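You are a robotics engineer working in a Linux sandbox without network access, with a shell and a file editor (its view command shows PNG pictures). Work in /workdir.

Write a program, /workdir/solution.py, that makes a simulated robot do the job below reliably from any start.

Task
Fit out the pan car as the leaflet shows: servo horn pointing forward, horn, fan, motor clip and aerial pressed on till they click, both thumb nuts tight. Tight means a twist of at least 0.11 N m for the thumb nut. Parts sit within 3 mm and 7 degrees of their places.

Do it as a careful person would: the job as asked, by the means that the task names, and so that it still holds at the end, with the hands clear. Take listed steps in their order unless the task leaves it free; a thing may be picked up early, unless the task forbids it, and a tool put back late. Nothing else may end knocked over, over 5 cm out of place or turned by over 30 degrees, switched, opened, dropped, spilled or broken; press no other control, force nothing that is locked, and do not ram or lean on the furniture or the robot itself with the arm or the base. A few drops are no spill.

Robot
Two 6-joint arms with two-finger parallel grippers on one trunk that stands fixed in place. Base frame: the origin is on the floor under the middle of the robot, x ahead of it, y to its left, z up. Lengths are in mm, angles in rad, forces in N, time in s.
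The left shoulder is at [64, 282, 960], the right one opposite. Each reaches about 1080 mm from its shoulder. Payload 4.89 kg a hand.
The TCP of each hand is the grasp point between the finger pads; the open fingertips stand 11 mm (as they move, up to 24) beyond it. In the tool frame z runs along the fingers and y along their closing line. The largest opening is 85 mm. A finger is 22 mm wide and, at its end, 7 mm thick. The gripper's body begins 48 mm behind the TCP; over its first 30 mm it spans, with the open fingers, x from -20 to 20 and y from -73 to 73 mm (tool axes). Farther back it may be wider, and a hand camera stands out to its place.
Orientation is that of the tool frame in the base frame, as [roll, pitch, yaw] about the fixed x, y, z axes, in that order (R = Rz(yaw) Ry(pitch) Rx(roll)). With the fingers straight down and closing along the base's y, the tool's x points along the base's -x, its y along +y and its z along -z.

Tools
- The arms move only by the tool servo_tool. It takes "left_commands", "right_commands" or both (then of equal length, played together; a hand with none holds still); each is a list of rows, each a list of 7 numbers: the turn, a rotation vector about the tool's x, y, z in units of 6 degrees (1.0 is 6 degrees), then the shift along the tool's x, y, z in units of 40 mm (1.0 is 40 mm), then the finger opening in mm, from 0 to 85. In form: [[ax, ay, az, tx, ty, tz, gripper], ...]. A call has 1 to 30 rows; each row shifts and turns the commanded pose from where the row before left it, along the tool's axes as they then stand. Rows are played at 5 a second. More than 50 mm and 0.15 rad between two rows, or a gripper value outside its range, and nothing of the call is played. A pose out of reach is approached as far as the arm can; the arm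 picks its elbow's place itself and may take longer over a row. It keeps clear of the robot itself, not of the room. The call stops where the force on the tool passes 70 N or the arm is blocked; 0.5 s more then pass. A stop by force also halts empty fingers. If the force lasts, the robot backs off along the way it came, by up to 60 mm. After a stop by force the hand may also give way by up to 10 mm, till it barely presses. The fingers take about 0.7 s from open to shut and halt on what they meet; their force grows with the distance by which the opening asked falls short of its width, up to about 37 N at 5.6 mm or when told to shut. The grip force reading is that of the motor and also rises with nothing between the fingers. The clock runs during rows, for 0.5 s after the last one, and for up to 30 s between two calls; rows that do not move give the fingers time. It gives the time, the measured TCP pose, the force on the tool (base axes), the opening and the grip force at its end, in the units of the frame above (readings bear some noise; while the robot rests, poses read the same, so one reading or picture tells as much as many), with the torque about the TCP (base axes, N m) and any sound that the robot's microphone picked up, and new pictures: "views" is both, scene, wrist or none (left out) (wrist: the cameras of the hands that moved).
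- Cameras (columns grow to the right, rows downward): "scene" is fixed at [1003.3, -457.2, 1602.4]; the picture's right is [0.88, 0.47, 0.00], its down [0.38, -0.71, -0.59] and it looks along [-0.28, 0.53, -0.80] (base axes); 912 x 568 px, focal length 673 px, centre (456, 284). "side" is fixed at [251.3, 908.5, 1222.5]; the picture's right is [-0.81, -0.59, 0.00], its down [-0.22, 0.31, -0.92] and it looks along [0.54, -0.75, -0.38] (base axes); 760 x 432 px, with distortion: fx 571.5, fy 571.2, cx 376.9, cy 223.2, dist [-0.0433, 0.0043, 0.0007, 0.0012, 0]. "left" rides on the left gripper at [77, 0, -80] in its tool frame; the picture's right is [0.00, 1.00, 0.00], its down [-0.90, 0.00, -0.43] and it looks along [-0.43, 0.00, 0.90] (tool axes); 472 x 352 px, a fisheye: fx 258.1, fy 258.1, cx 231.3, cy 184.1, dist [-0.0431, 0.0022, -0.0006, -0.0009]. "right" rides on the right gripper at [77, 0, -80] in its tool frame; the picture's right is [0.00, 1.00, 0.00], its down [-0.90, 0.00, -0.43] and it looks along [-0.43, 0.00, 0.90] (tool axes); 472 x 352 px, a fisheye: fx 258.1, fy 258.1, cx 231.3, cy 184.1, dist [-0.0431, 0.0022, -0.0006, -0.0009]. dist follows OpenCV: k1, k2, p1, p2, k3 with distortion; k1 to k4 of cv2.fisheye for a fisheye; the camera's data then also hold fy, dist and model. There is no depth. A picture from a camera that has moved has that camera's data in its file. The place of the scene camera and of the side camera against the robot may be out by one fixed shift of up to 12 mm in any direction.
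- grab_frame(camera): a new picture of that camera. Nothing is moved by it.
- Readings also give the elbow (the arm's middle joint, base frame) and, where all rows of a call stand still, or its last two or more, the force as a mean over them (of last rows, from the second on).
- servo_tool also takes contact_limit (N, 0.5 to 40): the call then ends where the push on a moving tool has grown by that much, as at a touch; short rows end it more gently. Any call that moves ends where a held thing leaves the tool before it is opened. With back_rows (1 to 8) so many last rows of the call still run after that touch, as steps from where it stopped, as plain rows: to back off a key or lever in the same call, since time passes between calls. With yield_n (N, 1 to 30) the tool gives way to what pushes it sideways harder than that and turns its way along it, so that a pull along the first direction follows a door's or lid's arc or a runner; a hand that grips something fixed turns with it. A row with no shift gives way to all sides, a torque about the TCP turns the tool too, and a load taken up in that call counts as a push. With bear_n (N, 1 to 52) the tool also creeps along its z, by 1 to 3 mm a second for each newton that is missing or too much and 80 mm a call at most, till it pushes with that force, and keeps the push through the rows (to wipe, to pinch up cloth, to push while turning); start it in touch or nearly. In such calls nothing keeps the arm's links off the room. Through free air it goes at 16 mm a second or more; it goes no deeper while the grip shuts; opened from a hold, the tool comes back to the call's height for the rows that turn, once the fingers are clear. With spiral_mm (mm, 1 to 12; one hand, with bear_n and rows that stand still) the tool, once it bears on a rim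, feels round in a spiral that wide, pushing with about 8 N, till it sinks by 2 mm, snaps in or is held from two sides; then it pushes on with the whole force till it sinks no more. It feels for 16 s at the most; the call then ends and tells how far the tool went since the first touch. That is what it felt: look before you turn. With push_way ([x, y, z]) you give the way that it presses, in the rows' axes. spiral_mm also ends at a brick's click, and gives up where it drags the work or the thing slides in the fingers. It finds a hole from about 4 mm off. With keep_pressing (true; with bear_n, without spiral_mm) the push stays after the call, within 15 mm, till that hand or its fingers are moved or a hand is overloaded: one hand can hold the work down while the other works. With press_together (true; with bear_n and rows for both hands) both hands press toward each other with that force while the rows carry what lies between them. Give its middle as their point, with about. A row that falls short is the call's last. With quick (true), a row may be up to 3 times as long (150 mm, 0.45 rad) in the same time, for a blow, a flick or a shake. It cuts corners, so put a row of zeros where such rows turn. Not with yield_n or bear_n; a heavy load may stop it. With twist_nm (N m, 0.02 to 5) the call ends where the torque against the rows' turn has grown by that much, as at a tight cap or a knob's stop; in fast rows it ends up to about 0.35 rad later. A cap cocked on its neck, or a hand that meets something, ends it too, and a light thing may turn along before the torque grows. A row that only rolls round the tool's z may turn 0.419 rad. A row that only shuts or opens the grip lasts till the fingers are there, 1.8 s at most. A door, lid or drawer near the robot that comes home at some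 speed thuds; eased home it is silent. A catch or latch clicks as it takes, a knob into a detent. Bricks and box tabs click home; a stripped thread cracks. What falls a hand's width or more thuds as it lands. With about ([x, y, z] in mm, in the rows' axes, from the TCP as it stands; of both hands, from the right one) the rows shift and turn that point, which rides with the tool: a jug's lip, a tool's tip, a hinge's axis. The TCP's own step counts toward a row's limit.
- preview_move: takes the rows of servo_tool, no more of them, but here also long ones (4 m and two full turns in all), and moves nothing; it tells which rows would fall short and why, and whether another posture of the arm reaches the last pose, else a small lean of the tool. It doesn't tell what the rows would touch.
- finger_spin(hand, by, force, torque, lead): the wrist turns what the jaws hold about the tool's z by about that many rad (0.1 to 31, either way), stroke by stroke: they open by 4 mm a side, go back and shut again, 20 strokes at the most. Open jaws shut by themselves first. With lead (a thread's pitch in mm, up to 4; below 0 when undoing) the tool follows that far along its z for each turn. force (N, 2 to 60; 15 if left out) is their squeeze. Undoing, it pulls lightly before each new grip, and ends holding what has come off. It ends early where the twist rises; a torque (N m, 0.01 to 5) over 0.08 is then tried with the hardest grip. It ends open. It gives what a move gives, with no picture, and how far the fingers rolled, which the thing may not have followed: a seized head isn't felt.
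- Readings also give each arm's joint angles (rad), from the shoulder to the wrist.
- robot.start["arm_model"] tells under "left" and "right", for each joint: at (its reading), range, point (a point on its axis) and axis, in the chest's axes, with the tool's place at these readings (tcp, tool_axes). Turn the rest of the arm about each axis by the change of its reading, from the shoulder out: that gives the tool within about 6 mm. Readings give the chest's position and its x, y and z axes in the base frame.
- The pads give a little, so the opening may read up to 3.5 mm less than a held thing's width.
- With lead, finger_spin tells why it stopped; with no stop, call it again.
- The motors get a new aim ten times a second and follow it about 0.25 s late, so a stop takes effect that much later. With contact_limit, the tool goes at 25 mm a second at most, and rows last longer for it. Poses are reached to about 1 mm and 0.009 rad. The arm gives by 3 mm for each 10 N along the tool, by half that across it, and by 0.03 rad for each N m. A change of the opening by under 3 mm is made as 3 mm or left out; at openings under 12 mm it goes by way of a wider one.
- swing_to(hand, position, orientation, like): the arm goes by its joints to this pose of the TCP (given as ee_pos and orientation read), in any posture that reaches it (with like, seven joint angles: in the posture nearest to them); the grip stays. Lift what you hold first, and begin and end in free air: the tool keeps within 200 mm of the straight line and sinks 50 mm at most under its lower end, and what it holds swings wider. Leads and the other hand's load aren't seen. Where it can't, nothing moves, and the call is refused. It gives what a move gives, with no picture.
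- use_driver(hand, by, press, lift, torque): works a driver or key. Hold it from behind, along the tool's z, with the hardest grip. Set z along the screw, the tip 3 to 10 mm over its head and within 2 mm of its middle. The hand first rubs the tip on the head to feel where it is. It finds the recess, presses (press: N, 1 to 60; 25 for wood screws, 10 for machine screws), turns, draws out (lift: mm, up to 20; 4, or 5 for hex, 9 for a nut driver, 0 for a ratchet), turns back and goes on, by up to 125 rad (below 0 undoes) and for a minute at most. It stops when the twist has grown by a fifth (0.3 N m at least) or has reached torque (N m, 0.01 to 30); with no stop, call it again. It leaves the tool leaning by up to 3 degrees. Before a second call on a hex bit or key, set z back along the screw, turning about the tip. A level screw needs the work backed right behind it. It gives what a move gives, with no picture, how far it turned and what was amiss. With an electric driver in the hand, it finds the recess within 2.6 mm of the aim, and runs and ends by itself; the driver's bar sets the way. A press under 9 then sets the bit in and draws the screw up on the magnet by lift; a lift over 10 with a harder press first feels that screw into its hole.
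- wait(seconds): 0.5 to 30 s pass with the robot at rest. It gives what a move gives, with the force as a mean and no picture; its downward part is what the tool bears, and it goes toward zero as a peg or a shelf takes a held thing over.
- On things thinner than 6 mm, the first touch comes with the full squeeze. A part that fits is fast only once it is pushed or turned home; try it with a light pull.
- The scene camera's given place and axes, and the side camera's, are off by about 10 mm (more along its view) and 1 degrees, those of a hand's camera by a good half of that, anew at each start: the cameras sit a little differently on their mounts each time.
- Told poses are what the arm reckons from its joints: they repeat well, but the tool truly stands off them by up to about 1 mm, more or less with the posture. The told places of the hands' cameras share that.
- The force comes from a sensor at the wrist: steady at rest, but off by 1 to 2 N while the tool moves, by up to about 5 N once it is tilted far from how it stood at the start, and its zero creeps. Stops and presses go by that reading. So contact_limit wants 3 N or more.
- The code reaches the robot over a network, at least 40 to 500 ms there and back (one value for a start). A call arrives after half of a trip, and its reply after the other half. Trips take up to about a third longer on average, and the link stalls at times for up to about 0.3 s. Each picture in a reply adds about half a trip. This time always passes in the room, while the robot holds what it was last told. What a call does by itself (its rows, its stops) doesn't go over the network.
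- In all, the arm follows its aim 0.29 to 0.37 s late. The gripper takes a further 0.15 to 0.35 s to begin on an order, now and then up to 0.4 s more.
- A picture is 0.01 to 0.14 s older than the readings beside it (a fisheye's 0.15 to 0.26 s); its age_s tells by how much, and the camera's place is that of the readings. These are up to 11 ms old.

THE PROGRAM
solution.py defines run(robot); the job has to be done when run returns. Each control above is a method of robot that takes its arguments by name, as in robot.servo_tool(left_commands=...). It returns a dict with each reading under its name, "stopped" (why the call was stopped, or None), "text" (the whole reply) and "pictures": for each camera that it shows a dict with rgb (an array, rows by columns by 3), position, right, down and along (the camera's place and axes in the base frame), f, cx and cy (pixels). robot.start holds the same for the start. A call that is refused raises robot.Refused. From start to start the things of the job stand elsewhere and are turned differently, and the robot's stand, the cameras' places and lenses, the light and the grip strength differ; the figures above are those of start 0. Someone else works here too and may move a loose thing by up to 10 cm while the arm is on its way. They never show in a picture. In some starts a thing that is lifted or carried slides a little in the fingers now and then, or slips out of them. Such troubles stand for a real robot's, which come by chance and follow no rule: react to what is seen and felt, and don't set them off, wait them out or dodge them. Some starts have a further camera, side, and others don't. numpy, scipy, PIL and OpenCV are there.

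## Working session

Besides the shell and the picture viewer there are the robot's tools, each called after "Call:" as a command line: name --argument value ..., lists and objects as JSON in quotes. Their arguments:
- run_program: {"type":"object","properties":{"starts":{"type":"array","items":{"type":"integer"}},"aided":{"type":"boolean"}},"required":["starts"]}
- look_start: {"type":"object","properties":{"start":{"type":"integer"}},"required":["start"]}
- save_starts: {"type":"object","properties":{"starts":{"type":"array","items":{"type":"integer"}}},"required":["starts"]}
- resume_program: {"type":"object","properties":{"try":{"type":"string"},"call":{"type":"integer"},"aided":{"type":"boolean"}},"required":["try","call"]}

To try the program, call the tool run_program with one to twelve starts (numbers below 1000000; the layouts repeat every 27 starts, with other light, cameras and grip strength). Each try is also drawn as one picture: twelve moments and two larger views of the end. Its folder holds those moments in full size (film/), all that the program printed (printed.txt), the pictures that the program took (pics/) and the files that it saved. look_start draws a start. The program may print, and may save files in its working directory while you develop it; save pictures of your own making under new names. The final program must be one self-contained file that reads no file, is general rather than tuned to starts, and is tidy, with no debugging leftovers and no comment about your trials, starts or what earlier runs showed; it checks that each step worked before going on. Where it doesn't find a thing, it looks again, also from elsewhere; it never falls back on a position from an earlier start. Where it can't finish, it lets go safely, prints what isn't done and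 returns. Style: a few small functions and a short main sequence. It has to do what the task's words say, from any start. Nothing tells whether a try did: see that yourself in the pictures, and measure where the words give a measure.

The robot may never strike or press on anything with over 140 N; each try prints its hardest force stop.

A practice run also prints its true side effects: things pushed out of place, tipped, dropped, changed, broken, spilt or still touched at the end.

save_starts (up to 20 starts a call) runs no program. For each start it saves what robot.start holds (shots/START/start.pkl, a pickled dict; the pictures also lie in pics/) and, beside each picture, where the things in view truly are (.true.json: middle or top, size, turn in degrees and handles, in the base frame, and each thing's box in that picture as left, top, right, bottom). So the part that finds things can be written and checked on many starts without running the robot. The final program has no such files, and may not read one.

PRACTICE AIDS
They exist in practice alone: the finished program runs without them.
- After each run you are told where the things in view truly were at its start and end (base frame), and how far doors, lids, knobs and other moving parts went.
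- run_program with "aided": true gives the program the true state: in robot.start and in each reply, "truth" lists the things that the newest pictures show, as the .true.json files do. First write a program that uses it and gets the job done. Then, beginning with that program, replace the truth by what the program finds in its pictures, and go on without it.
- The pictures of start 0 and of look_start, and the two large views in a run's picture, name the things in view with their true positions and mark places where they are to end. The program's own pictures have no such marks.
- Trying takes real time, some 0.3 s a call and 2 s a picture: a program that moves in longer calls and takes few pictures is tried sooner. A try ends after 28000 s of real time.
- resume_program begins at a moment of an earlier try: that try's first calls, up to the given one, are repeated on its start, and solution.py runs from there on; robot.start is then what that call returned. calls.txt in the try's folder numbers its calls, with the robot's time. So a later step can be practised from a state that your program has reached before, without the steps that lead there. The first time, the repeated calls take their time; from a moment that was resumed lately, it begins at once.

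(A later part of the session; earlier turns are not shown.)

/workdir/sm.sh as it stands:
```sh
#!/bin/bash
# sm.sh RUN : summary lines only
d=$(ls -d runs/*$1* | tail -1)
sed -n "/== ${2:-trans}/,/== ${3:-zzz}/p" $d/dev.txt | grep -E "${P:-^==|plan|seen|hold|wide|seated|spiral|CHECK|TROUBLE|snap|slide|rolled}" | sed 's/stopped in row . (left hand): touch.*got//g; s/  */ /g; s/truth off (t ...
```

Call:
run_program --starts '[1022,1023,1019,999,1000,1007,1014,1017,1018]' --aided true

```text
start 1022: the program ran to its end; ended at 1490 s after 507 calls; force stops 0; side effects: none; picture: runs/035_start1022/film.png
truly, at the start (base frame, mm): pan car chassis middle [895.0, 166.0, 769.0], turned -90.0 degrees; steering servo middle [744.0, 314.0, 761.0], turned 27.0 degrees; radio receiver middle [1037.0, 265.0, 748.0], turned -67.0 degrees; speed controller middle [729.0, -43.0, 752.0], turned 53.0 degrees; lap transponder middle [814.0, 535.0, 747.0], turned -4.0 degrees; short race battery middle [941.0, -58.0, 752.0], turned 102.0 degrees; battery strap middle [1089.0, -191.0, 745.0], turned 18.0 degrees; foam bumper middle [907.0, 398.0, 749.0], turned -88.0 degrees; bumper brace middle [741.0, 402.0, 744.0], turned 143.0 degrees; brushless motor middle [757.0, -126.0, 758.0], turned -35.0 degrees; servo horn middle [695.0, 132.0, 745.0], turned 20.0 degrees; cooling fan middle [717.0, 78.0, 745.0], turned -50.0 degrees; motor clip middle [822.0, -254.0, 747.0], turned 176.0 degrees; aerial mast middle [900.0, 486.0, 782.0], turned -73.0 degrees; thumb nut middle [940.0, -141.0, 746.0], turned -16.0 degrees; thumb nut middle [918.0, -191.0, 746.0], turned -132.0 degrees
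truly, at the end (base frame, mm): pan car chassis middle [896.0, 169.0, 769.0], turned -91.0 degrees; steering servo middle [888.0, 240.0, 770.0], turned -91.0 degrees; radio receiver middle [859.0, 193.0, 757.0], turned -91.0 degrees; speed controller middle [931.0, 191.0, 761.0], turned 89.0 degrees; lap transponder middle [898.0, 283.0, 767.0], turned -91.0 degrees; short race battery middle [895.0, 128.0, 762.0], turned 89.0 degrees; battery strap middle [896.0, 129.0, 779.0], turned -91.0 degrees; foam bumper middle [899.0, 331.0, 758.0], turned -91.0 degrees; bumper brace middle [899.0, 324.0, 771.0], turned 89.0 degrees; brushless motor middle [901.0, 60.0, 769.0], turned -91.0 degrees; servo horn middle [898.0, 248.0, 792.0], turned -93.0 degrees; cooling fan middle [931.0, 191.0, 774.0], turned -1.0 degrees; motor clip middle [876.0, 60.0, 780.0], turned 89.0 degrees; aerial mast middle [892.0, 192.0, 794.0], turned -88.0 degrees; thumb nut middle [955.0, 127.0, 784.0], turned -6.0 degrees; thumb nut middle [835.0, 129.0, 784.0], turned -172.0 degrees
horn: it does not show in its seat
horn: it does not show in its seat
horn: it does not show in its seat
The car is fitted out.

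start 1023: the program ran to its end; ended at 1445 s after 391 calls; force stops 0; side effects: none; picture: runs/035_start1023/film.png
truly, at the start (base frame, mm): pan car chassis middle [845.0, 216.0, 769.0], turned -90.0 degrees; steering servo middle [935.0, 525.0, 761.0], turned 71.0 degrees; radio receiver middle [764.0, 600.0, 748.0], turned -177.0 degrees; speed controller middle [701.0, 65.0, 752.0], turned -126.0 degrees; lap transponder middle [651.0, 404.0, 747.0], turned -111.0 degrees; short race battery middle [913.0, -33.0, 752.0], turned 62.0 degrees; battery strap middle [825.0, -155.0, 745.0], turned 90.0 degrees; foam bumper middle [1123.0, 413.0, 749.0], turned -78.0 degrees; bumper brace middle [745.0, 436.0, 744.0], turned -98.0 degrees; brushless motor middle [814.0, -237.0, 758.0], turned -62.0 degrees; servo horn middle [707.0, 364.0, 745.0], turned -124.0 degrees; cooling fan middle [722.0, -104.0, 745.0], turned 75.0 degrees; motor clip middle [690.0, 250.0, 747.0], turned 133.0 degrees; aerial mast middle [797.0, 540.0, 782.0], turned -73.0 degrees; thumb nut middle [974.0, 155.0, 746.0], turned 69.0 degrees; thumb nut middle [700.0, 165.0, 746.0], turned -26.0 degrees
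truly, at the end (base frame, mm): pan car chassis middle [841.0, 214.0, 769.0], turned -91.0 degrees; steering servo middle [833.0, 286.0, 770.0], turned -91.0 degrees; radio receiver middle [804.0, 238.0, 757.0], turned 89.0 degrees; speed controller middle [875.0, 237.0, 761.0], turned 89.0 degrees; lap transponder middle [843.0, 328.0, 767.0], turned -91.0 degrees; short race battery middle [841.0, 174.0, 762.0], turned 90.0 degrees; battery strap middle [841.0, 174.0, 779.0], turned 89.0 degrees; foam bumper middle [844.0, 375.0, 758.0], turned -91.0 degrees; bumper brace middle [844.0, 370.0, 771.0], turned -90.0 degrees; brushless motor middle [845.0, 105.0, 769.0], turned -91.0 degrees; servo horn middle [844.0, 294.0, 792.0], turned -95.0 degrees; cooling fan middle [875.0, 237.0, 774.0], turned 89.0 degrees; motor clip middle [821.0, 106.0, 780.0], turned 89.0 degrees; aerial mast middle [838.0, 238.0, 794.0], turned -89.0 degrees; thumb nut middle [781.0, 174.0, 784.0], turned 55.0 degrees; thumb nut middle [901.0, 173.0, 784.0], turned -33.0 degrees
battery: the fingers did not shut on it
foam bumper: it does not go in
The car is fitted out.

start 1019: the program ran to its end; ended at 1141 s after 372 calls; force stops 0; side effects: none; picture: runs/035_start1019/film.png
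truly, at the start (base frame, mm): pan car chassis middle [845.0, 216.0, 769.0], turned -90.0 degrees; steering servo middle [699.0, 464.0, 761.0], turned -176.0 degrees; radio receiver middle [792.0, 567.0, 748.0], turned -176.0 degrees; speed controller middle [670.0, 131.0, 752.0], turned -16.0 degrees; lap transponder middle [697.0, 58.0, 747.0], turned 88.0 degrees; short race battery middle [992.0, -115.0, 752.0], turned 2.0 degrees; battery strap middle [857.0, -171.0, 745.0], turned -37.0 degrees; foam bumper middle [914.0, 484.0, 749.0], turned -88.0 degrees; bumper brace middle [779.0, 427.0, 744.0], turned -90.0 degrees; brushless motor middle [903.0, -94.0, 758.0], turned -65.0 degrees; servo horn middle [797.0, 622.0, 745.0], turned -108.0 degrees; cooling fan middle [870.0, -23.0, 745.0], turned 130.0 degrees; motor clip middle [739.0, -98.0, 747.0], turned 74.0 degrees; aerial mast middle [859.0, 531.0, 782.0], turned -105.0 degrees; thumb nut middle [949.0, 6.0, 746.0], turned -179.0 degrees; thumb nut middle [718.0, -18.0, 746.0], turned 129.0 degrees
truly, at the end (base frame, mm): pan car chassis middle [846.0, 209.0, 769.0], turned -90.0 degrees; steering servo middle [837.0, 280.0, 770.0], turned -91.0 degrees; radio receiver middle [809.0, 233.0, 757.0], turned 90.0 degrees; speed controller middle [881.0, 232.0, 761.0], turned -90.0 degrees; lap transponder middle [847.0, 323.0, 767.0], turned 90.0 degrees; short race battery middle [846.0, 168.0, 762.0], turned -90.0 degrees; battery strap middle [846.0, 169.0, 779.0], turned -90.0 degrees; foam bumper middle [846.0, 371.0, 758.0], turned -90.0 degrees; bumper brace middle [847.0, 365.0, 771.0], turned -90.0 degrees; brushless motor middle [853.0, 101.0, 769.0], turned -90.0 degrees; servo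 horn middle [847.0, 289.0, 792.0], turned -90.0 degrees; cooling fan middle [881.0, 232.0, 774.0], turned -180.0 degrees; motor clip middle [827.0, 101.0, 780.0], turned 90.0 degrees; aerial mast middle [842.0, 233.0, 794.0], turned -120.0 degrees; thumb nut middle [786.0, 169.0, 784.0], turned 147.0 degrees; thumb nut middle [906.0, 168.0, 784.0], turned 147.0 degrees
The car is fitted out.

start 999: the program ran to its end; ended at 188 s after 70 calls; force stops 0; side effects: none; picture: runs/035_start999/film.png
truly, at the start (base frame, mm): pan car chassis middle [845.0, 216.0, 769.0], turned -90.0 degrees; steering servo middle [689.0, 465.0, 761.0], turned 0.0 degrees; radio receiver middle [666.0, 105.0, 748.0], turned 16.0 degrees; speed controller middle [670.0, 22.0, 752.0], turned 169.0 degrees; lap transponder middle [977.0, 362.0, 747.0], turned -42.0 degrees; short race battery middle [892.0, -10.0, 752.0], turned -89.0 degrees; battery strap middle [865.0, -122.0, 745.0], turned 172.0 degrees; foam bumper middle [950.0, 497.0, 749.0], turned -77.0 degrees; bumper brace middle [824.0, 545.0, 744.0], turned 153.0 degrees; brushless motor middle [742.0, -211.0, 758.0], turned -38.0 degrees; servo horn middle [986.0, 206.0, 745.0], turned -107.0 degrees; cooling fan middle [805.0, -136.0, 745.0], turned -153.0 degrees; motor clip middle [631.0, 219.0, 747.0], turned 76.0 degrees; aerial mast middle [704.0, 525.0, 782.0], turned -120.0 degrees; thumb nut middle [933.0, -103.0, 746.0], turned -33.0 degrees; thumb nut middle [912.0, -200.0, 746.0], turned -70.0 degrees
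truly, at the end (base frame, mm): pan car chassis middle [845.0, 216.0, 769.0], turned -90.0 degrees; steering servo middle [836.0, 288.0, 770.0], turned -90.0 degrees; radio receiver middle [666.0, 105.0, 748.0], turned 16.0 degrees; speed controller middle [670.0, 22.0, 752.0], turned 169.0 degrees; lap transponder middle [845.0, 330.0, 767.0], turned -90.0 degrees; short race battery middle [892.0, -10.0, 752.0], turned -89.0 degrees; battery strap middle [865.0, -122.0, 745.0], turned 172.0 degrees; foam bumper middle [950.0, 497.0, 749.0], turned -77.0 degrees; bumper brace middle [824.0, 545.0, 744.0], turned 153.0 degrees; brushless motor middle [742.0, -211.0, 758.0], turned -38.0 degrees; servo horn middle [842.0, 296.0, 792.0], turned -66.0 degrees; cooling fan middle [805.0, -136.0, 745.0], turned -153.0 degrees; motor clip middle [631.0, 219.0, 747.0], turned 76.0 degrees; aerial mast middle [704.0, 525.0, 782.0], turned -120.0 degrees; thumb nut middle [933.0, -103.0, 746.0], turned -33.0 degrees; thumb nut middle [912.0, -200.0, 746.0], turned -70.0 degrees
horn: it does not show in its seat
Giving up: the horn could not be fitted.
Not done: horn, speed controller, receiver, fan, motor, motor clip, battery, strap, left thumb nut, right thumb nut, foam bumper, brace, aerial.

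start 1000: the program ran to its end; ended at 1239 s after 389 calls; force stops 0; side effects: none; picture: runs/035_start1000/film.png
truly, at the start (base frame, mm): pan car chassis middle [854.0, 107.0, 769.0], turned -93.0 degrees; steering servo middle [695.0, 360.0, 761.0], turned 80.0 degrees; radio receiver middle [665.0, 463.0, 748.0], turned 169.0 degrees; speed controller middle [699.0, 37.0, 752.0], turned -36.0 degrees; lap transponder middle [671.0, -123.0, 747.0], turned 64.0 degrees; short race battery middle [844.0, -311.0, 752.0], turned 81.0 degrees; battery strap middle [716.0, -71.0, 745.0], turned 175.0 degrees; foam bumper middle [963.0, 353.0, 749.0], turned -88.0 degrees; bumper brace middle [905.0, 427.0, 744.0], turned -93.0 degrees; brushless motor middle [1026.0, -214.0, 758.0], turned -27.0 degrees; servo horn middle [1009.0, 421.0, 745.0], turned 149.0 degrees; cooling fan middle [804.0, -214.0, 745.0], turned -12.0 degrees; motor clip middle [653.0, 246.0, 747.0], turned 20.0 degrees; aerial mast middle [670.0, 419.0, 782.0], turned -116.0 degrees; thumb nut middle [968.0, -202.0, 746.0], turned -60.0 degrees; thumb nut middle [890.0, -100.0, 746.0], turned -67.0 degrees
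truly, at the end (base frame, mm): pan car chassis middle [837.0, 105.0, 769.0], turned -93.0 degrees; steering servo middle [832.0, 177.0, 770.0], turned -93.0 degrees; radio receiver middle [801.0, 130.0, 757.0], turned 87.0 degrees; speed controller middle [873.0, 126.0, 761.0], turned -93.0 degrees; lap transponder middle [844.0, 219.0, 767.0], turned 87.0 degrees; short race battery middle [835.0, 64.0, 762.0], turned 87.0 degrees; battery strap middle [836.0, 64.0, 779.0], turned -93.0 degrees; foam bumper middle [846.0, 265.0, 758.0], turned -92.0 degrees; bumper brace middle [845.0, 260.0, 771.0], turned -93.0 degrees; brushless motor middle [838.0, -4.0, 769.0], turned -93.0 degrees; servo horn middle [842.0, 185.0, 792.0], turned -93.0 degrees; cooling fan middle [873.0, 126.0, 774.0], turned -2.0 degrees; motor clip middle [814.0, -3.0, 780.0], turned -93.0 degrees; aerial mast middle [835.0, 128.0, 794.0], turned -147.0 degrees; thumb nut middle [776.0, 67.0, 784.0], turned -37.0 degrees; thumb nut middle [895.0, 61.0, 784.0], turned -98.0 degrees
The car is fitted out.

start 1007: the program ran to its end; ended at 1148 s after 386 calls; force stops 0; side effects: none; picture: runs/035_start1007/film.png
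truly, at the start (base frame, mm): pan car chassis middle [893.0, 211.0, 769.0], turned -93.0 degrees; steering servo middle [739.0, 356.0, 761.0], turned 17.0 degrees; radio receiver middle [679.0, 406.0, 748.0], turned -178.0 degrees; speed controller middle [722.0, 120.0, 752.0], turned 26.0 degrees; lap transponder middle [872.0, 608.0, 747.0], turned 46.0 degrees; short race battery middle [945.0, -25.0, 752.0], turned -94.0 degrees; battery strap middle [844.0, -216.0, 745.0], turned 55.0 degrees; foam bumper middle [874.0, 440.0, 749.0], turned -106.0 degrees; bumper brace middle [697.0, 613.0, 744.0], turned -115.0 degrees; brushless motor middle [701.0, -42.0, 758.0], turned -35.0 degrees; servo horn middle [709.0, 531.0, 745.0], turned 121.0 degrees; cooling fan middle [642.0, 68.0, 745.0], turned 102.0 degrees; motor clip middle [664.0, 304.0, 747.0], turned 99.0 degrees; aerial mast middle [746.0, 544.0, 782.0], turned -90.0 degrees; thumb nut middle [892.0, -142.0, 746.0], turned 122.0 degrees; thumb nut middle [946.0, -101.0, 746.0], turned -27.0 degrees
truly, at the end (base frame, mm): pan car chassis middle [892.0, 207.0, 769.0], turned -93.0 degrees; steering servo middle [886.0, 279.0, 770.0], turned -93.0 degrees; radio receiver middle [855.0, 232.0, 757.0], turned 87.0 degrees; speed controller middle [927.0, 229.0, 761.0], turned 87.0 degrees; lap transponder middle [898.0, 321.0, 767.0], turned 87.0 degrees; short race battery middle [891.0, 166.0, 762.0], turned -93.0 degrees; battery strap middle [891.0, 166.0, 779.0], turned 87.0 degrees; foam bumper middle [900.0, 369.0, 758.0], turned -93.0 degrees; bumper brace middle [899.0, 363.0, 771.0], turned -93.0 degrees; brushless motor middle [894.0, 98.0, 769.0], turned -93.0 degrees; servo horn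 middle [896.0, 287.0, 792.0], turned -91.0 degrees; cooling fan middle [927.0, 229.0, 774.0], turned 87.0 degrees; motor clip middle [868.0, 99.0, 780.0], turned 87.0 degrees; aerial mast middle [889.0, 231.0, 794.0], turned -106.0 degrees; thumb nut middle [950.0, 164.0, 784.0], turned 145.0 degrees; thumb nut middle [830.0, 169.0, 784.0], turned -3.0 degrees
The car is fitted out.

start 1014: the program ran to its end; ended at 732 s after 195 calls; force stops 0; side effects: pc motor on the floor; picture: runs/035_start1014/film.png
truly, at the start (base frame, mm): pan car chassis middle [895.0, 225.0, 769.0], turned -95.0 degrees; steering servo middle [688.0, 560.0, 761.0], turned 95.0 degrees; radio receiver middle [709.0, 139.0, 748.0], turned 23.0 degrees; speed controller middle [687.0, 397.0, 752.0], turned -174.0 degrees; lap transponder middle [726.0, 211.0, 747.0], turned -6.0 degrees; short race battery middle [717.0, -93.0, 752.0], turned 7.0 degrees; battery strap middle [1030.0, -136.0, 745.0], turned 106.0 degrees; foam bumper middle [910.0, 446.0, 749.0], turned -94.0 degrees; bumper brace middle [896.0, 557.0, 744.0], turned 10.0 degrees; brushless motor middle [781.0, -250.0, 758.0], turned -45.0 degrees; servo horn middle [1045.0, 397.0, 745.0], turned 16.0 degrees; cooling fan middle [676.0, 284.0, 745.0], turned -23.0 degrees; motor clip middle [683.0, 51.0, 747.0], turned 12.0 degrees; aerial mast middle [810.0, 483.0, 782.0], turned -57.0 degrees; thumb nut middle [849.0, -119.0, 746.0], turned 95.0 degrees; thumb nut middle [796.0, -104.0, 746.0], turned 31.0 degrees
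truly, at the end (base frame, mm): pan car chassis middle [895.0, 225.0, 769.0], turned -95.0 degrees; steering servo middle [892.0, 297.0, 770.0], turned -95.0 degrees; radio receiver middle [860.0, 252.0, 757.0], turned 86.0 degrees; speed controller middle [931.0, 246.0, 761.0], turned 85.0 degrees; lap transponder middle [904.0, 339.0, 767.0], turned 84.0 degrees; short race battery middle [717.0, -93.0, 752.0], turned 7.0 degrees; battery strap middle [1030.0, -136.0, 745.0], turned 106.0 degrees; foam bumper middle [910.0, 446.0, 749.0], turned -94.0 degrees; bumper brace middle [896.0, 557.0, 744.0], turned 10.0 degrees; brushless motor middle [543.0, 248.0, 18.0], turned -74.0 degrees; servo horn middle [902.0, 305.0, 792.0], turned -93.0 degrees; cooling fan middle [931.0, 246.0, 774.0], turned -5.0 degrees; motor clip middle [683.0, 51.0, 747.0], turned 12.0 degrees; aerial mast middle [810.0, 483.0, 782.0], turned -57.0 degrees; thumb nut middle [849.0, -119.0, 746.0], turned 95.0 degrees; thumb nut middle [796.0, -104.0, 746.0], turned 31.0 degrees
motor: it is not where it was
motor: it is not where it was
motor: no grasp reaches it
motor: it does not show in its seat
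motor: no grasp reaches it
motor: no grasp reaches it
motor: no grasp reaches it
motor: no grasp reaches it
Giving up: no grasp reaches it.
Not done: motor, motor clip, battery, strap, left thumb nut, right thumb nut, foam bumper, brace, aerial.

start 1017: the program ran to its end; ended at 1356 s after 439 calls; force stops 0; side effects: none; picture: runs/035_start1017/film.png
truly, at the start (base frame, mm): pan car chassis middle [926.0, 160.0, 769.0], turned -96.0 degrees; steering servo middle [768.0, 331.0, 761.0], turned 4.0 degrees; radio receiver middle [757.0, 517.0, 748.0], turned 141.0 degrees; speed controller middle [730.0, 182.0, 752.0], turned 96.0 degrees; lap transponder middle [764.0, 23.0, 747.0], turned -99.0 degrees; short race battery middle [1005.0, -94.0, 752.0], turned -79.0 degrees; battery strap middle [937.0, -211.0, 745.0], turned -121.0 degrees; foam bumper middle [913.0, 401.0, 749.0], turned -100.0 degrees; bumper brace middle [745.0, 439.0, 744.0], turned 53.0 degrees; brushless motor middle [820.0, -194.0, 758.0], turned -139.0 degrees; servo horn middle [1074.0, 419.0, 745.0], turned 132.0 degrees; cooling fan middle [726.0, 258.0, 745.0], turned 56.0 degrees; motor clip middle [890.0, -114.0, 747.0], turned -100.0 degrees; aerial mast middle [807.0, 371.0, 782.0], turned -74.0 degrees; thumb nut middle [759.0, -128.0, 746.0], turned 134.0 degrees; thumb nut middle [744.0, -207.0, 746.0], turned -78.0 degrees
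truly, at the end (base frame, mm): pan car chassis middle [925.0, 157.0, 769.0], turned -96.0 degrees; steering servo middle [923.0, 229.0, 770.0], turned -96.0 degrees; radio receiver middle [890.0, 184.0, 757.0], turned 83.0 degrees; speed controller middle [962.0, 176.0, 761.0], turned 84.0 degrees; lap transponder middle [937.0, 271.0, 767.0], turned -96.0 degrees; short race battery middle [921.0, 116.0, 762.0], turned -96.0 degrees; battery strap middle [921.0, 116.0, 779.0], turned -96.0 degrees; foam bumper middle [943.0, 318.0, 758.0], turned -96.0 degrees; bumper brace middle [943.0, 311.0, 771.0], turned 84.0 degrees; brushless motor middle [919.0, 48.0, 769.0], turned -96.0 degrees; servo horn middle [934.0, 237.0, 792.0], turned -99.0 degrees; cooling fan middle [962.0, 176.0, 774.0], turned 84.0 degrees; motor clip middle [894.0, 51.0, 780.0], turned -96.0 degrees; aerial mast middle [923.0, 180.0, 794.0], turned -92.0 degrees; thumb nut middle [980.0, 110.0, 784.0], turned 151.0 degrees; thumb nut middle [861.0, 123.0, 784.0], turned -60.0 degrees
motor clip: it slipped from the fingers
The car is fitted out.

start 1018: the program ran to its end; ended at 1121 s after 370 calls; force stops 0; side effects: none; picture: runs/035_start1018/film.png
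truly, at the start (base frame, mm): pan car chassis middle [909.0, 185.0, 769.0], turned -83.0 degrees; steering servo middle [819.0, 420.0, 761.0], turned 86.0 degrees; radio receiver middle [716.0, 343.0, 748.0], turned -175.0 degrees; speed controller middle [738.0, 198.0, 752.0], turned -75.0 degrees; lap transponder middle [698.0, 290.0, 747.0], turned -12.0 degrees; short race battery middle [971.0, -61.0, 752.0], turned 90.0 degrees; battery strap middle [1009.0, -232.0, 745.0], turned -77.0 degrees; foam bumper middle [838.0, 549.0, 749.0], turned -175.0 degrees; bumper brace middle [1017.0, 439.0, 744.0], turned 160.0 degrees; brushless motor middle [748.0, -123.0, 758.0], turned -61.0 degrees; servo horn middle [703.0, 518.0, 745.0], turned 40.0 degrees; cooling fan middle [765.0, 470.0, 745.0], turned 129.0 degrees; motor clip middle [730.0, 100.0, 747.0], turned -60.0 degrees; aerial mast middle [895.0, 421.0, 782.0], turned -72.0 degrees; thumb nut middle [744.0, 32.0, 746.0], turned 6.0 degrees; thumb nut middle [839.0, -29.0, 746.0], turned -143.0 degrees
truly, at the end (base frame, mm): pan car chassis middle [907.0, 183.0, 769.0], turned -84.0 degrees; steering servo middle [889.0, 253.0, 770.0], turned -84.0 degrees; radio receiver middle [866.0, 203.0, 757.0], turned 96.0 degrees; speed controller middle [938.0, 210.0, 761.0], turned -83.0 degrees; lap transponder middle [894.0, 296.0, 767.0], turned -84.0 degrees; short race battery middle [911.0, 143.0, 762.0], turned 96.0 degrees; battery strap middle [911.0, 142.0, 779.0], turned -83.0 degrees; foam bumper middle [889.0, 344.0, 758.0], turned -84.0 degrees; bumper brace middle [889.0, 338.0, 771.0], turned -84.0 degrees; brushless motor middle [925.0, 76.0, 769.0], turned 96.0 degrees; servo horn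 middle [897.0, 263.0, 792.0], turned -82.0 degrees; cooling fan middle [938.0, 210.0, 774.0], turned 96.0 degrees; motor clip middle [900.0, 73.0, 780.0], turned -83.0 degrees; aerial mast middle [900.0, 206.0, 794.0], turned -91.0 degrees; thumb nut middle [971.0, 149.0, 784.0], turned -2.0 degrees; thumb nut middle [851.0, 136.0, 784.0], turned -87.0 degrees
The car is fitted out.
```

```bash
cd /workdir; cat lg.sh; ./lg.sh 035_start999 horn | cut -c1-220
```

```text
#!/bin/bash
# lg.sh RUN FROM TO : condensed log
d=$(ls -d runs/*$1* | tail -1)
sed -n "/== $2/,/== ${3:-zzz}/p" $d/dev.txt | grep -v -E "^    #[0-9]+ t[0-9.]+ [lr] [0-9]+  at .* w [0-9.]+ *$" | grep -v -E "contact_limit': 8.* w [0-9.]+ *$" | sed 's/stopped in row . (left hand): touch; the commanded pose now lies on the row.s line, as far along as the tool got//g; s/  */ /g' | cut -c1-${W:-330}
== horn
 plan horn 6.69 left tilts 20.0 19.8 w 14 c [0 0 6] to [845. 287. 787.] 0
 find horn [0.52 0.53 0.14 0. ] [1. 1. 1. 1.] [983.79 197.62 740. -0. 0. 72.01]
 seen 0.53 [ 0.36 -0.16 -0. -0. 0. -1.16] truth off (tool) [-0.1 0.5 -0.4] tilt 0/0
 hold 0.29 [ 0.48 -0.06 -0.17] [ -6.33 -0. -17.42] truth off (tool) [-0.5 0.8 -0.2] tilt 0/0
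 wide 0.27 [ 2.13 -0. -4.35] [-0.01 -4.29 -0.01]
 hold 0.3 [-0. 0.01 -0. ] [ 7.59 0. 21.18] truth off (tool) [-0.1 3.4 -0.4] tilt 0/0
 car 0.36 [ 0.24 -0.77 0.01 0.01 -0.16 0.5 ]
 #52 t151.2 l 2 {'contact_limit': 5} at [846.1 285.3 817.4] err [ 0.7 -0.5 10.4] F [0. 0.9 1.1] w 13.5 STOP 
 seated [0. 0. 1.39]
 car 0.42 [-0.29 0.58 0.65 -0.01 0.02 -0.3 ]
 CHECK horn 0.47 [-0.15 -0.67 2.51 -2.03 0.17 -1.25] loose
 #59 t165.5 l 2 {'contact_limit': 5} at [845.9 287.2 822. ] err [0.8 0.1 4.7] F [0. 0. 1.9] w 0.0 STOP 
 #60 t167.9 l 8 {'bear_n': 18} at [846. 286.7 821.5] err [ 0.9 -0.4 -0.5] F [-1.4 1.4 17. ] w 0.0 
 #62 t171.2 l 8 {'bear_n': 32} at [846. 286.9 820.2] err [ 0.9 -0.2 -1.3] F [-7.7 1.3 32.5] w 0.0 heard: snap
 car 0.38 [ 0.43 0.5 -0.75 0.01 0.01 0.08]
 CHECK horn 0.35 [-0.4 -0.41 0.02 0.03 0.29 7.59] 
 TROUBLE horn it does not show in its seat
 car 0.39 [-0.27 0.21 0.04 0.06 0.09 -0.03]
 CHECK horn 0.39 [-0.1 -0.39 0.19 -0.02 0.12 13.04] 
 find horn [0.65 0.09 0. 0.15 0. 0.1 ] [1. 1. 1. 1. 1. 1.] [844.87 287.3 787.25 -0.11 0.35 114.48]
 again 0.65 truth off (tool) [-0.6 0.9 -0.2] tilt 0/0 150
== END
```

```bash
cd /workdir && W=200 ./sm.sh 035_start1022 horn speed; echo; W=200 ./sm.sh 035_start1014 motor
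```

```text
== horn
 plan horn 0.32 left tilts 0.0 0.09 w 14 c [0 0 6] to [895 238 786.] 0
 seen 0.69 [0.59 0.75 0 0 0 0.01] tr [-0.7 0.3 -0.4] tilt 0/0
 hold 0.46 [0.24 -0.28 0 ] [0 0 0.25] tr [-1 0.6 -0.4] tilt 0/0
 wide 0.27 [-0.62 -0.04 -1.08] [0 -6.27 -0.1 ]
 hold 0.32 [0.01 0 0.18] [0 0.01 -0.51] tr [-0.3 0.6 -0.7] tilt 0/0
 seated [0 0 3.79]
 #53 t170.5 l 8 {'bear_n': 8, 'spiral_mm': 3} at [896.1 238.4 814.6] err [0.5 1.6 -2.5] F [-1.6 -1.5 7.9] w 14.0 the left tool went since the first touch: [-0.2, 1.7, 0.0]
 spiral [0.49 1.58 1.29]
 CHECK horn 0.46 [0.62 -0.47 2.43 1.36 2.73 -7.69] loose
 TROUBLE horn it does not show in its seat
 CHECK horn 0.47 [0.27 -0.52 1.92 2.11 2.49 -7.97] loose
 plan horn CROWDED 1.64 left tilts 3.17 0.0 w 14 c [0 0 6] to [734 312 740.] 0
 seen 0.54 [0.52 -0.45 0.04 0.11 -0.07 -2.32] tr [-0.3 0.6 -0.9] tilt 5/3
 hold 0.38 [0.78 0.02 0.04] [-0.02 -0.01 0.39] tr [-1 0.6 -1 ] tilt 5/3
 plan horn 0.3 left tilts 0.0 0.14 w 14 c [0 0 6] to [895 237 786.] 0
 seen 0.59 [-0.13 0.47 0 0 0 0.94] tr [-0.1 0.4 -0.4] tilt 0/0
 hold 0.33 [-0.37 -0.08 0 ] [0 0 -0.29] tr [0.2 0.4 -0.4] tilt 0/0
 wide 0.29 [-0.39 0.04 0.52] [0.01 -2.51 -0.03]
 hold 0.25 [0 0 0.31] [0.01 0.01 14.61] tr [-2.2 2.9 -0.7] tilt 0/0
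 seated [0 0 1.88]
 CHECK horn 0.53 [-0.82 0.02 2.46 -1 0.34 13.81] loose
 TROUBLE horn it does not show in its seat
 CHECK horn 0.46 [-0.38 0.36 1.65 -0.99 1.43 12.55] loose
 plan horn CROWDED 1.62 left tilts 1.69 0.0 w 14 c [0 0 6] to [752 311 740.] 0
 seen 0.58 [-0.36 -0.19 -0.01 -0.04 -0.02 1.57] tr [0.5 0.2 -2.4] tilt 2/1
 hold 0.3 [-0.57 0.03 0.01] [0.05 -0.03 2.16] tr [0.8 0.8 -2.4] tilt 1/1
 plan horn 0.29 left tilts 0.0 0.06 w 14 c [0 0 6] to [895 238 786.] 0
 seen 0.65 [0.76 -0.03 0 0 0 -0.7 ] tr [0.2 0.9 -0.4] tilt 0/0
 hold 0.46 [0.58 0.12 0 ] [0 0 0.02] tr [-0.3 0.7 -0.4] tilt 0/0
 wide 0.18 [-0.38 0.01 0.87] [0 2.75 -0.03]
 hold 0.23 [0 0 -0.18] [-0.01 0.02 16.13] tr [0.2 0.4 0.3] tilt 10/0
 seated [0 0 2.43]
 CHECK horn 0.54 [0.28 0.06 3.28 -1.91 2.93 10.86] loose
 TROUBLE horn it does not show in its seat
 CHECK horn 0.46 [-0.97 -0.58 1.44 -2.6 2.98 9.98] loose
 plan horn CROWDED 1.63 left tilts 3.93 0.0 w 14 c [0 0 6] to [752 311 740.] 0
 seen 0.58 [0.03 -0.1 0 -0.05 -0.04 0.87] tr [0.7 0.6 -1.7] tilt 5/3
 hold 0.31 [-0.43 -0.18 0.02] [-0.01 0.01 -0.25] tr [1.3 -0.2 -1.8] tilt 5/3
 plan horn 0.29 left tilts 0.0 0.06 w 14 c [0 0 6] to [895 238 786.] 0
 seen 0.6 [0.91 -0.41 0 0 0 -12.73] tr [0.3 0.7 -0.4] tilt 0/0
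 plan horn 0.3 left tilts 0.0 0.06 w 14 c [0 0 6] to [895 238 786.] 0
 seen 0.64 [0.05 0.04 0 0 0 0.09] tr [0.4 0.7 -0.4] tilt 0/0
 hold 0.45 [0.4 -0.27 0 ] [0 0 0.76] tr [-0.2 -0.1 -0.4] tilt 0/0
 wide 0.26 [-0.29 -0.03 -1.32] [0.01 -3.87 -0.05]
 hold 0.28 [0 0 0.29] [0 0 -0.13] tr [-0.1 0.3 -1 ] tilt 0/0
 seated [0 0 1.84]
 CHECK horn 0.53 [0.65 -0.4 3.22 1.17 4.36 -1.31] loose
 #146 t374.3 l 8 {'bear_n': 32} at [895.5 237.2 819.2] err [0.6 -0.2 -1.2] F [-6.1 1.9 31.9] w 0.0 heard: snap
 CHECK horn 0.44 [-0.42 -0.57 0.32 -0.07 -0.23 -0.88] 
== speed controller

== motor
 plan motor 1.37 right tilts 0.0 0.0 w 35.4 c [0 0 16] to [726 149 740.] 0
 seen 0.65 [-1.04 0.17 0 0 0 -0.22] tr [-0.4 -0.2 -0.4] tilt 0/0
 hold 0.5 [-0.27 -0.07 0 ] [0 0 0.17] tr [-0.1 -0.1 -0.4] tilt 0/0
 plan motor 0.09 left tilts 0.0 0.15 w 35.4 c [0 0 16] to [886 117 751.] 0
 seen 0.23 [-16.67 -86.57 0 0 0 88.59] tr [268.3 108.9 739.6] tilt 171/0
 TROUBLE motor it is not where it was
 plan motor CROWDED 1.76 left tilts 20.0 20.0 w 35.4 c [0 0 16] to [741 419 740.] 0
 seen 0.11 [8.09 2.05 0 0 0 -18.66] tr [-215.4 367.2 708.7] tilt 170/0
 TROUBLE motor it is not where it was
 CHECK motor 0.22 [0.09 1.67 -0.7 -1.65 0 -0.73] 
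 TROUBLE motor no grasp reaches it
 CHECK motor 0.26 [0.2 1.62 -0.5 -2.15 0 -0.77] 
 CHECK motor 0.25 [-2.23 2.01 -0.06 -0.41 -0.02 9.41] 
 TROUBLE motor it does not show in its seat
 CHECK motor 0.21 [0.08 1.8 -0.85 -1.55 -0.04 -0.46] 
 CHECK motor 0.19 [-0.57 2.39 -1.5 -0.82 -0.05 -1.3 ] 
 TROUBLE motor no grasp reaches it
 TROUBLE motor no grasp reaches it
 TROUBLE motor no grasp reaches it
 TROUBLE motor no grasp reaches it
== END
```

```bash
cd /workdir && sed -n '/== motor/,$p' runs/035_start1014/dev.txt | head -40 | sed 's/  */ /g' | cut -c1-260; ls runs/035_start1014 | head -30; ls runs/035_start1014/film runs/035_start1014/pics | tail -50; cat osheet.py
```

```text
== motor
 plan motor 1.37 right tilts 0.0 0.0 w 35.4 c [ 0 0 16] to [726. 149. 740.] 0
 #116 t310.1 l 4 at [931.6 245.6 919. ] err [ 0.1 0. -1. ] F [-0.2 0.4 0.1] w 84.8 
 #117 t313.8 l 13 at [560.1 519.7 999.8] err [ 0.1 -0.3 -0.2] F [-0.1 0.4 0. ] w 84.8 
 #118 t317.7 r 15 at [ 775.5 -253.2 811.6] err [0.1 0.6 0.5] F [ 0.1 -1. 0.2] w 85.3 
 find motor [0.65 0.65] [1. 1.] [ 775.99 -254.66 739.9 0. 0. 134.83]
 seen 0.65 [-1.04 0.17 -0. 0. -0. -0.22] truth off (tool) [-0.4 -0.2 -0.4] tilt 0/0
 #119 t321.1 r 3 at [ 775.4 -253.2 811.6] err [-0. 0.4 0.3] F [-0.2 -0.9 0. ] w 45.2 
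 #120 t322.6 r 3 at [ 776.1 -254.5 787. ] err [0.1 0.2 0.9] F [-0.1 -1. 0.1] w 45.2 
 #121 t324.5 r 2 {'contact_limit': 8} at [ 776.2 -254.5 766.8] err [0.2 0.2 0.7] F [ 0.2 -0.5 0.5] w 45.2 
 #122 t326.7 r 3 at [ 776.2 -254.6 766.9] err [0.2 0.1 0.8] F [ 0.3 -0.8 0.2] w 35.6 
 #123 t328.0 r 2 at [ 776.2 -254.6 766.9] err [0.2 0.1 0.8] F [ 0.7 -0.9 0.2] w 35.6 
 hold 0.5 [-0.27 -0.07 0. ] [ 0. -0. 0.17] truth off (tool) [-0.1 -0.1 -0.4] tilt 0/0
 #124 t329.8 r 3 at [ 776. -254.7 812.2] err [-0.1 -0.1 0.8] F [-0.1 -0.6 -2.4] w 35.6 
 #125 t334.2 r 17 at [725.1 149.5 796.1] err [-0.3 0.5 -0.3] F [ 0. -0.4 -1.4] w 35.6 
 #126 t336.7 r 3 {'contact_limit': 4} at [725.2 149.4 767. ] err [-0.2 0.4 10.6] F [ 0. -0.6 -1.6] w 35.6 STOP stopped in row 3 (right hand): touch; the commanded pose now lies on the row's line, as far along as the tool got
 #127 t338.8 r 3 at [725.4 149.4 767.3] err [0. 0.4 0.3] F [ 0.2 -0.9 -0.1] w 44.5 
 #128 t340.4 r 3 at [725. 149.3 811.9] err [-0.4 0.3 -0.1] F [ 0. -0.7 -0.6] w 44.5 
 plan motor 0.09 left tilts 0.0 0.15 w 35.4 c [ 0 0 16] to [886. 117. 751.] 0
 #129 t342.7 r 4 at [725. 149.5 919.8] err [-0.4 0.5 -0.2] F [-0.1 -0.8 -0.8] w 44.5 
 #130 t347.3 r 18 at [ 560. -520.1 1000.8] err [ 0. -0.1 0.8] F [ 0.2 -0.6 -0.8] w 44.5 
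 #131 t351.6 l 16 at [725.9 147.9 810.1] err [ 0.4 -1.1 -1. ] F [-0.2 -0.2 0.3] w 84.8 heard: thud
 find motor [0. 0.12 0.23 0.13 0.13] [1. 1. 1. 1. 1.] [812.12 132.33 739.9 0. 0. 178.59]
 seen 0.23 [-16.67 -86.57 0. 0. 0. 88.59] truth off (tool) [268.3 108.9 739.6] tilt 171/0
 TROUBLE motor it is not where it was
 #132 t355.0 l 3 at [726. 147.9 849.5] err [ 0.3 -0.7 -0.5] F [ 0. 0.6 -0.2] w 84.8 
 #133 t357.0 l 5 at [732.1 108.9 899.5] err [ 0.1 -0.1 -0.5] F [ 0. -0.1 -0.1] w 84.8 
 #134 t359.4 l 6 at [731.9 206.4 899.6] err [-0.1 -0.1 -0.4] F [-0.5 -0.4 -0.3] w 84.8 
 find motor [0.01 0.16 0.1 0.12 0.23 0.18] [1. 1. 1. 1. 1. 1.] [782.88 87.87 739.9 0. 0. 43.95]
 again 0.23 truth off (tool) [179.4 164.8 758. ] tilt 170/0 150
 #135 t364.4 l 2 at [732.3 206. 920.1] err [ 0.3 -0.5 0.1] F [-0.5 0. -0.6] w 84.8 
 #136 t367.6 l 11 at [ 560.5 520.1 1000.1] err [0.5 0.1 0.1] F [-0.3 -0.5 0.2] w 84.8 
 #137 t371.1 r 12 at [ 759.7 -258.9 950.7] err [-0.3 1.1 0.7] F [-0.3 -0.9 -0.1] w 85.3 
 #138 t373.9 r 9 at [759.6 -59.5 950.8] err [-0.4 0.5 0.8] F [-0.1 -1. -0.1] w 85.3 
 #139 t376.7 r 8 at [930.1 -60.5 930.7] err [ 0.1 -0.5 0.7] F [ 0. -0.8 -0.2] w 85.3 
 #140 t379.6 r 9 at [ 930.3 -260.6 931. ] err [ 0.3 -0.6 1. ] F [ 0.4 -0.5 -0.7] w 85.3 
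 #141 t383.4 r 13 at [ 559.6 -520. 999.8] err [-0.4 0. -0.2] F [ 0.1 -0.6 -0.1] w 85.3 
 #142 t387.4 l 15 at [760.4 118.9 949.4] err [ 0.4 -1.1 -0.6] F [-0.3 0.4 0.2] w 84.8 
 #143 t390.2 l 9 at [760.5 320.1 949.2] err [ 0.5 0.1 -0.8] F [-0.5 -0.9 -0.3] w 84.8 
 #144 t393.1 l 9 at [760.2 520. 950.1] err [0.2 0. 0.1] F [-0.4 -0.8 -0.4] w 84.8 
calls.txt
dev.txt
film
film.png
o000.png
o001.png
o002.png
o003.png
o004.png
o005.png
o006.png
o007.png
o008.png
o009.png
o010.png
o011.png
o012.png
o013.png
o014.png
o015.png
o016.png
o017.png
o018.png
o019.png
o020.png
o021.png
o022.png
o023.png
o024.png
o025.png
204_left.json
204_left.png
206_left.json
206_left.png
207_left.json
207_left.png
208_left.json
208_left.png
209_left.json
209_left.png
210_left.json
210_left.png
211_left.json
211_left.png
212_left.json
212_left.png
214_left.json
214_left.png
215_left.json
215_left.png
216_left.json
216_left.png
217_left.json
217_left.png
219_left.json
219_left.png
221_left.json
221_left.png
222_left.json
222_left.png
223_left.json
223_left.png
224_left.json
224_left.png
227_left.json
227_left.png
228_left.json
228_left.png
229_left.json
229_left.png
230_left.json
230_left.png
232_left.json
232_left.png
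233_left.json
233_left.png
234_left.json
234_left.png
236_left.json
236_left.png
import sys,glob,cv2,numpy as np
d=sorted(glob.glob(f'runs/*{sys.argv[1]}'))[-1];fs=sorted(glob.glob(d+'/o*.png'))
sel=[]
for a in sys.argv[2:]:
    sel+=list(range(int(a.split('-')[0]),int(a.split('-')[-1])+1))
ims=[cv2.resize(cv2.imread(fs[i]),(300,300),interpolation=cv2.INTER_AREA) for i in sel if i<len(fs)];cols=min(len(ims),5)
while len(ims)%cols:ims.append(ims[0]*0)
cv2.imwrite('v/a.png',np.vstack([np.hstack(ims[i:i+cols]) for i in range(0,len(ims),cols)]));print(d,len(fs))
```

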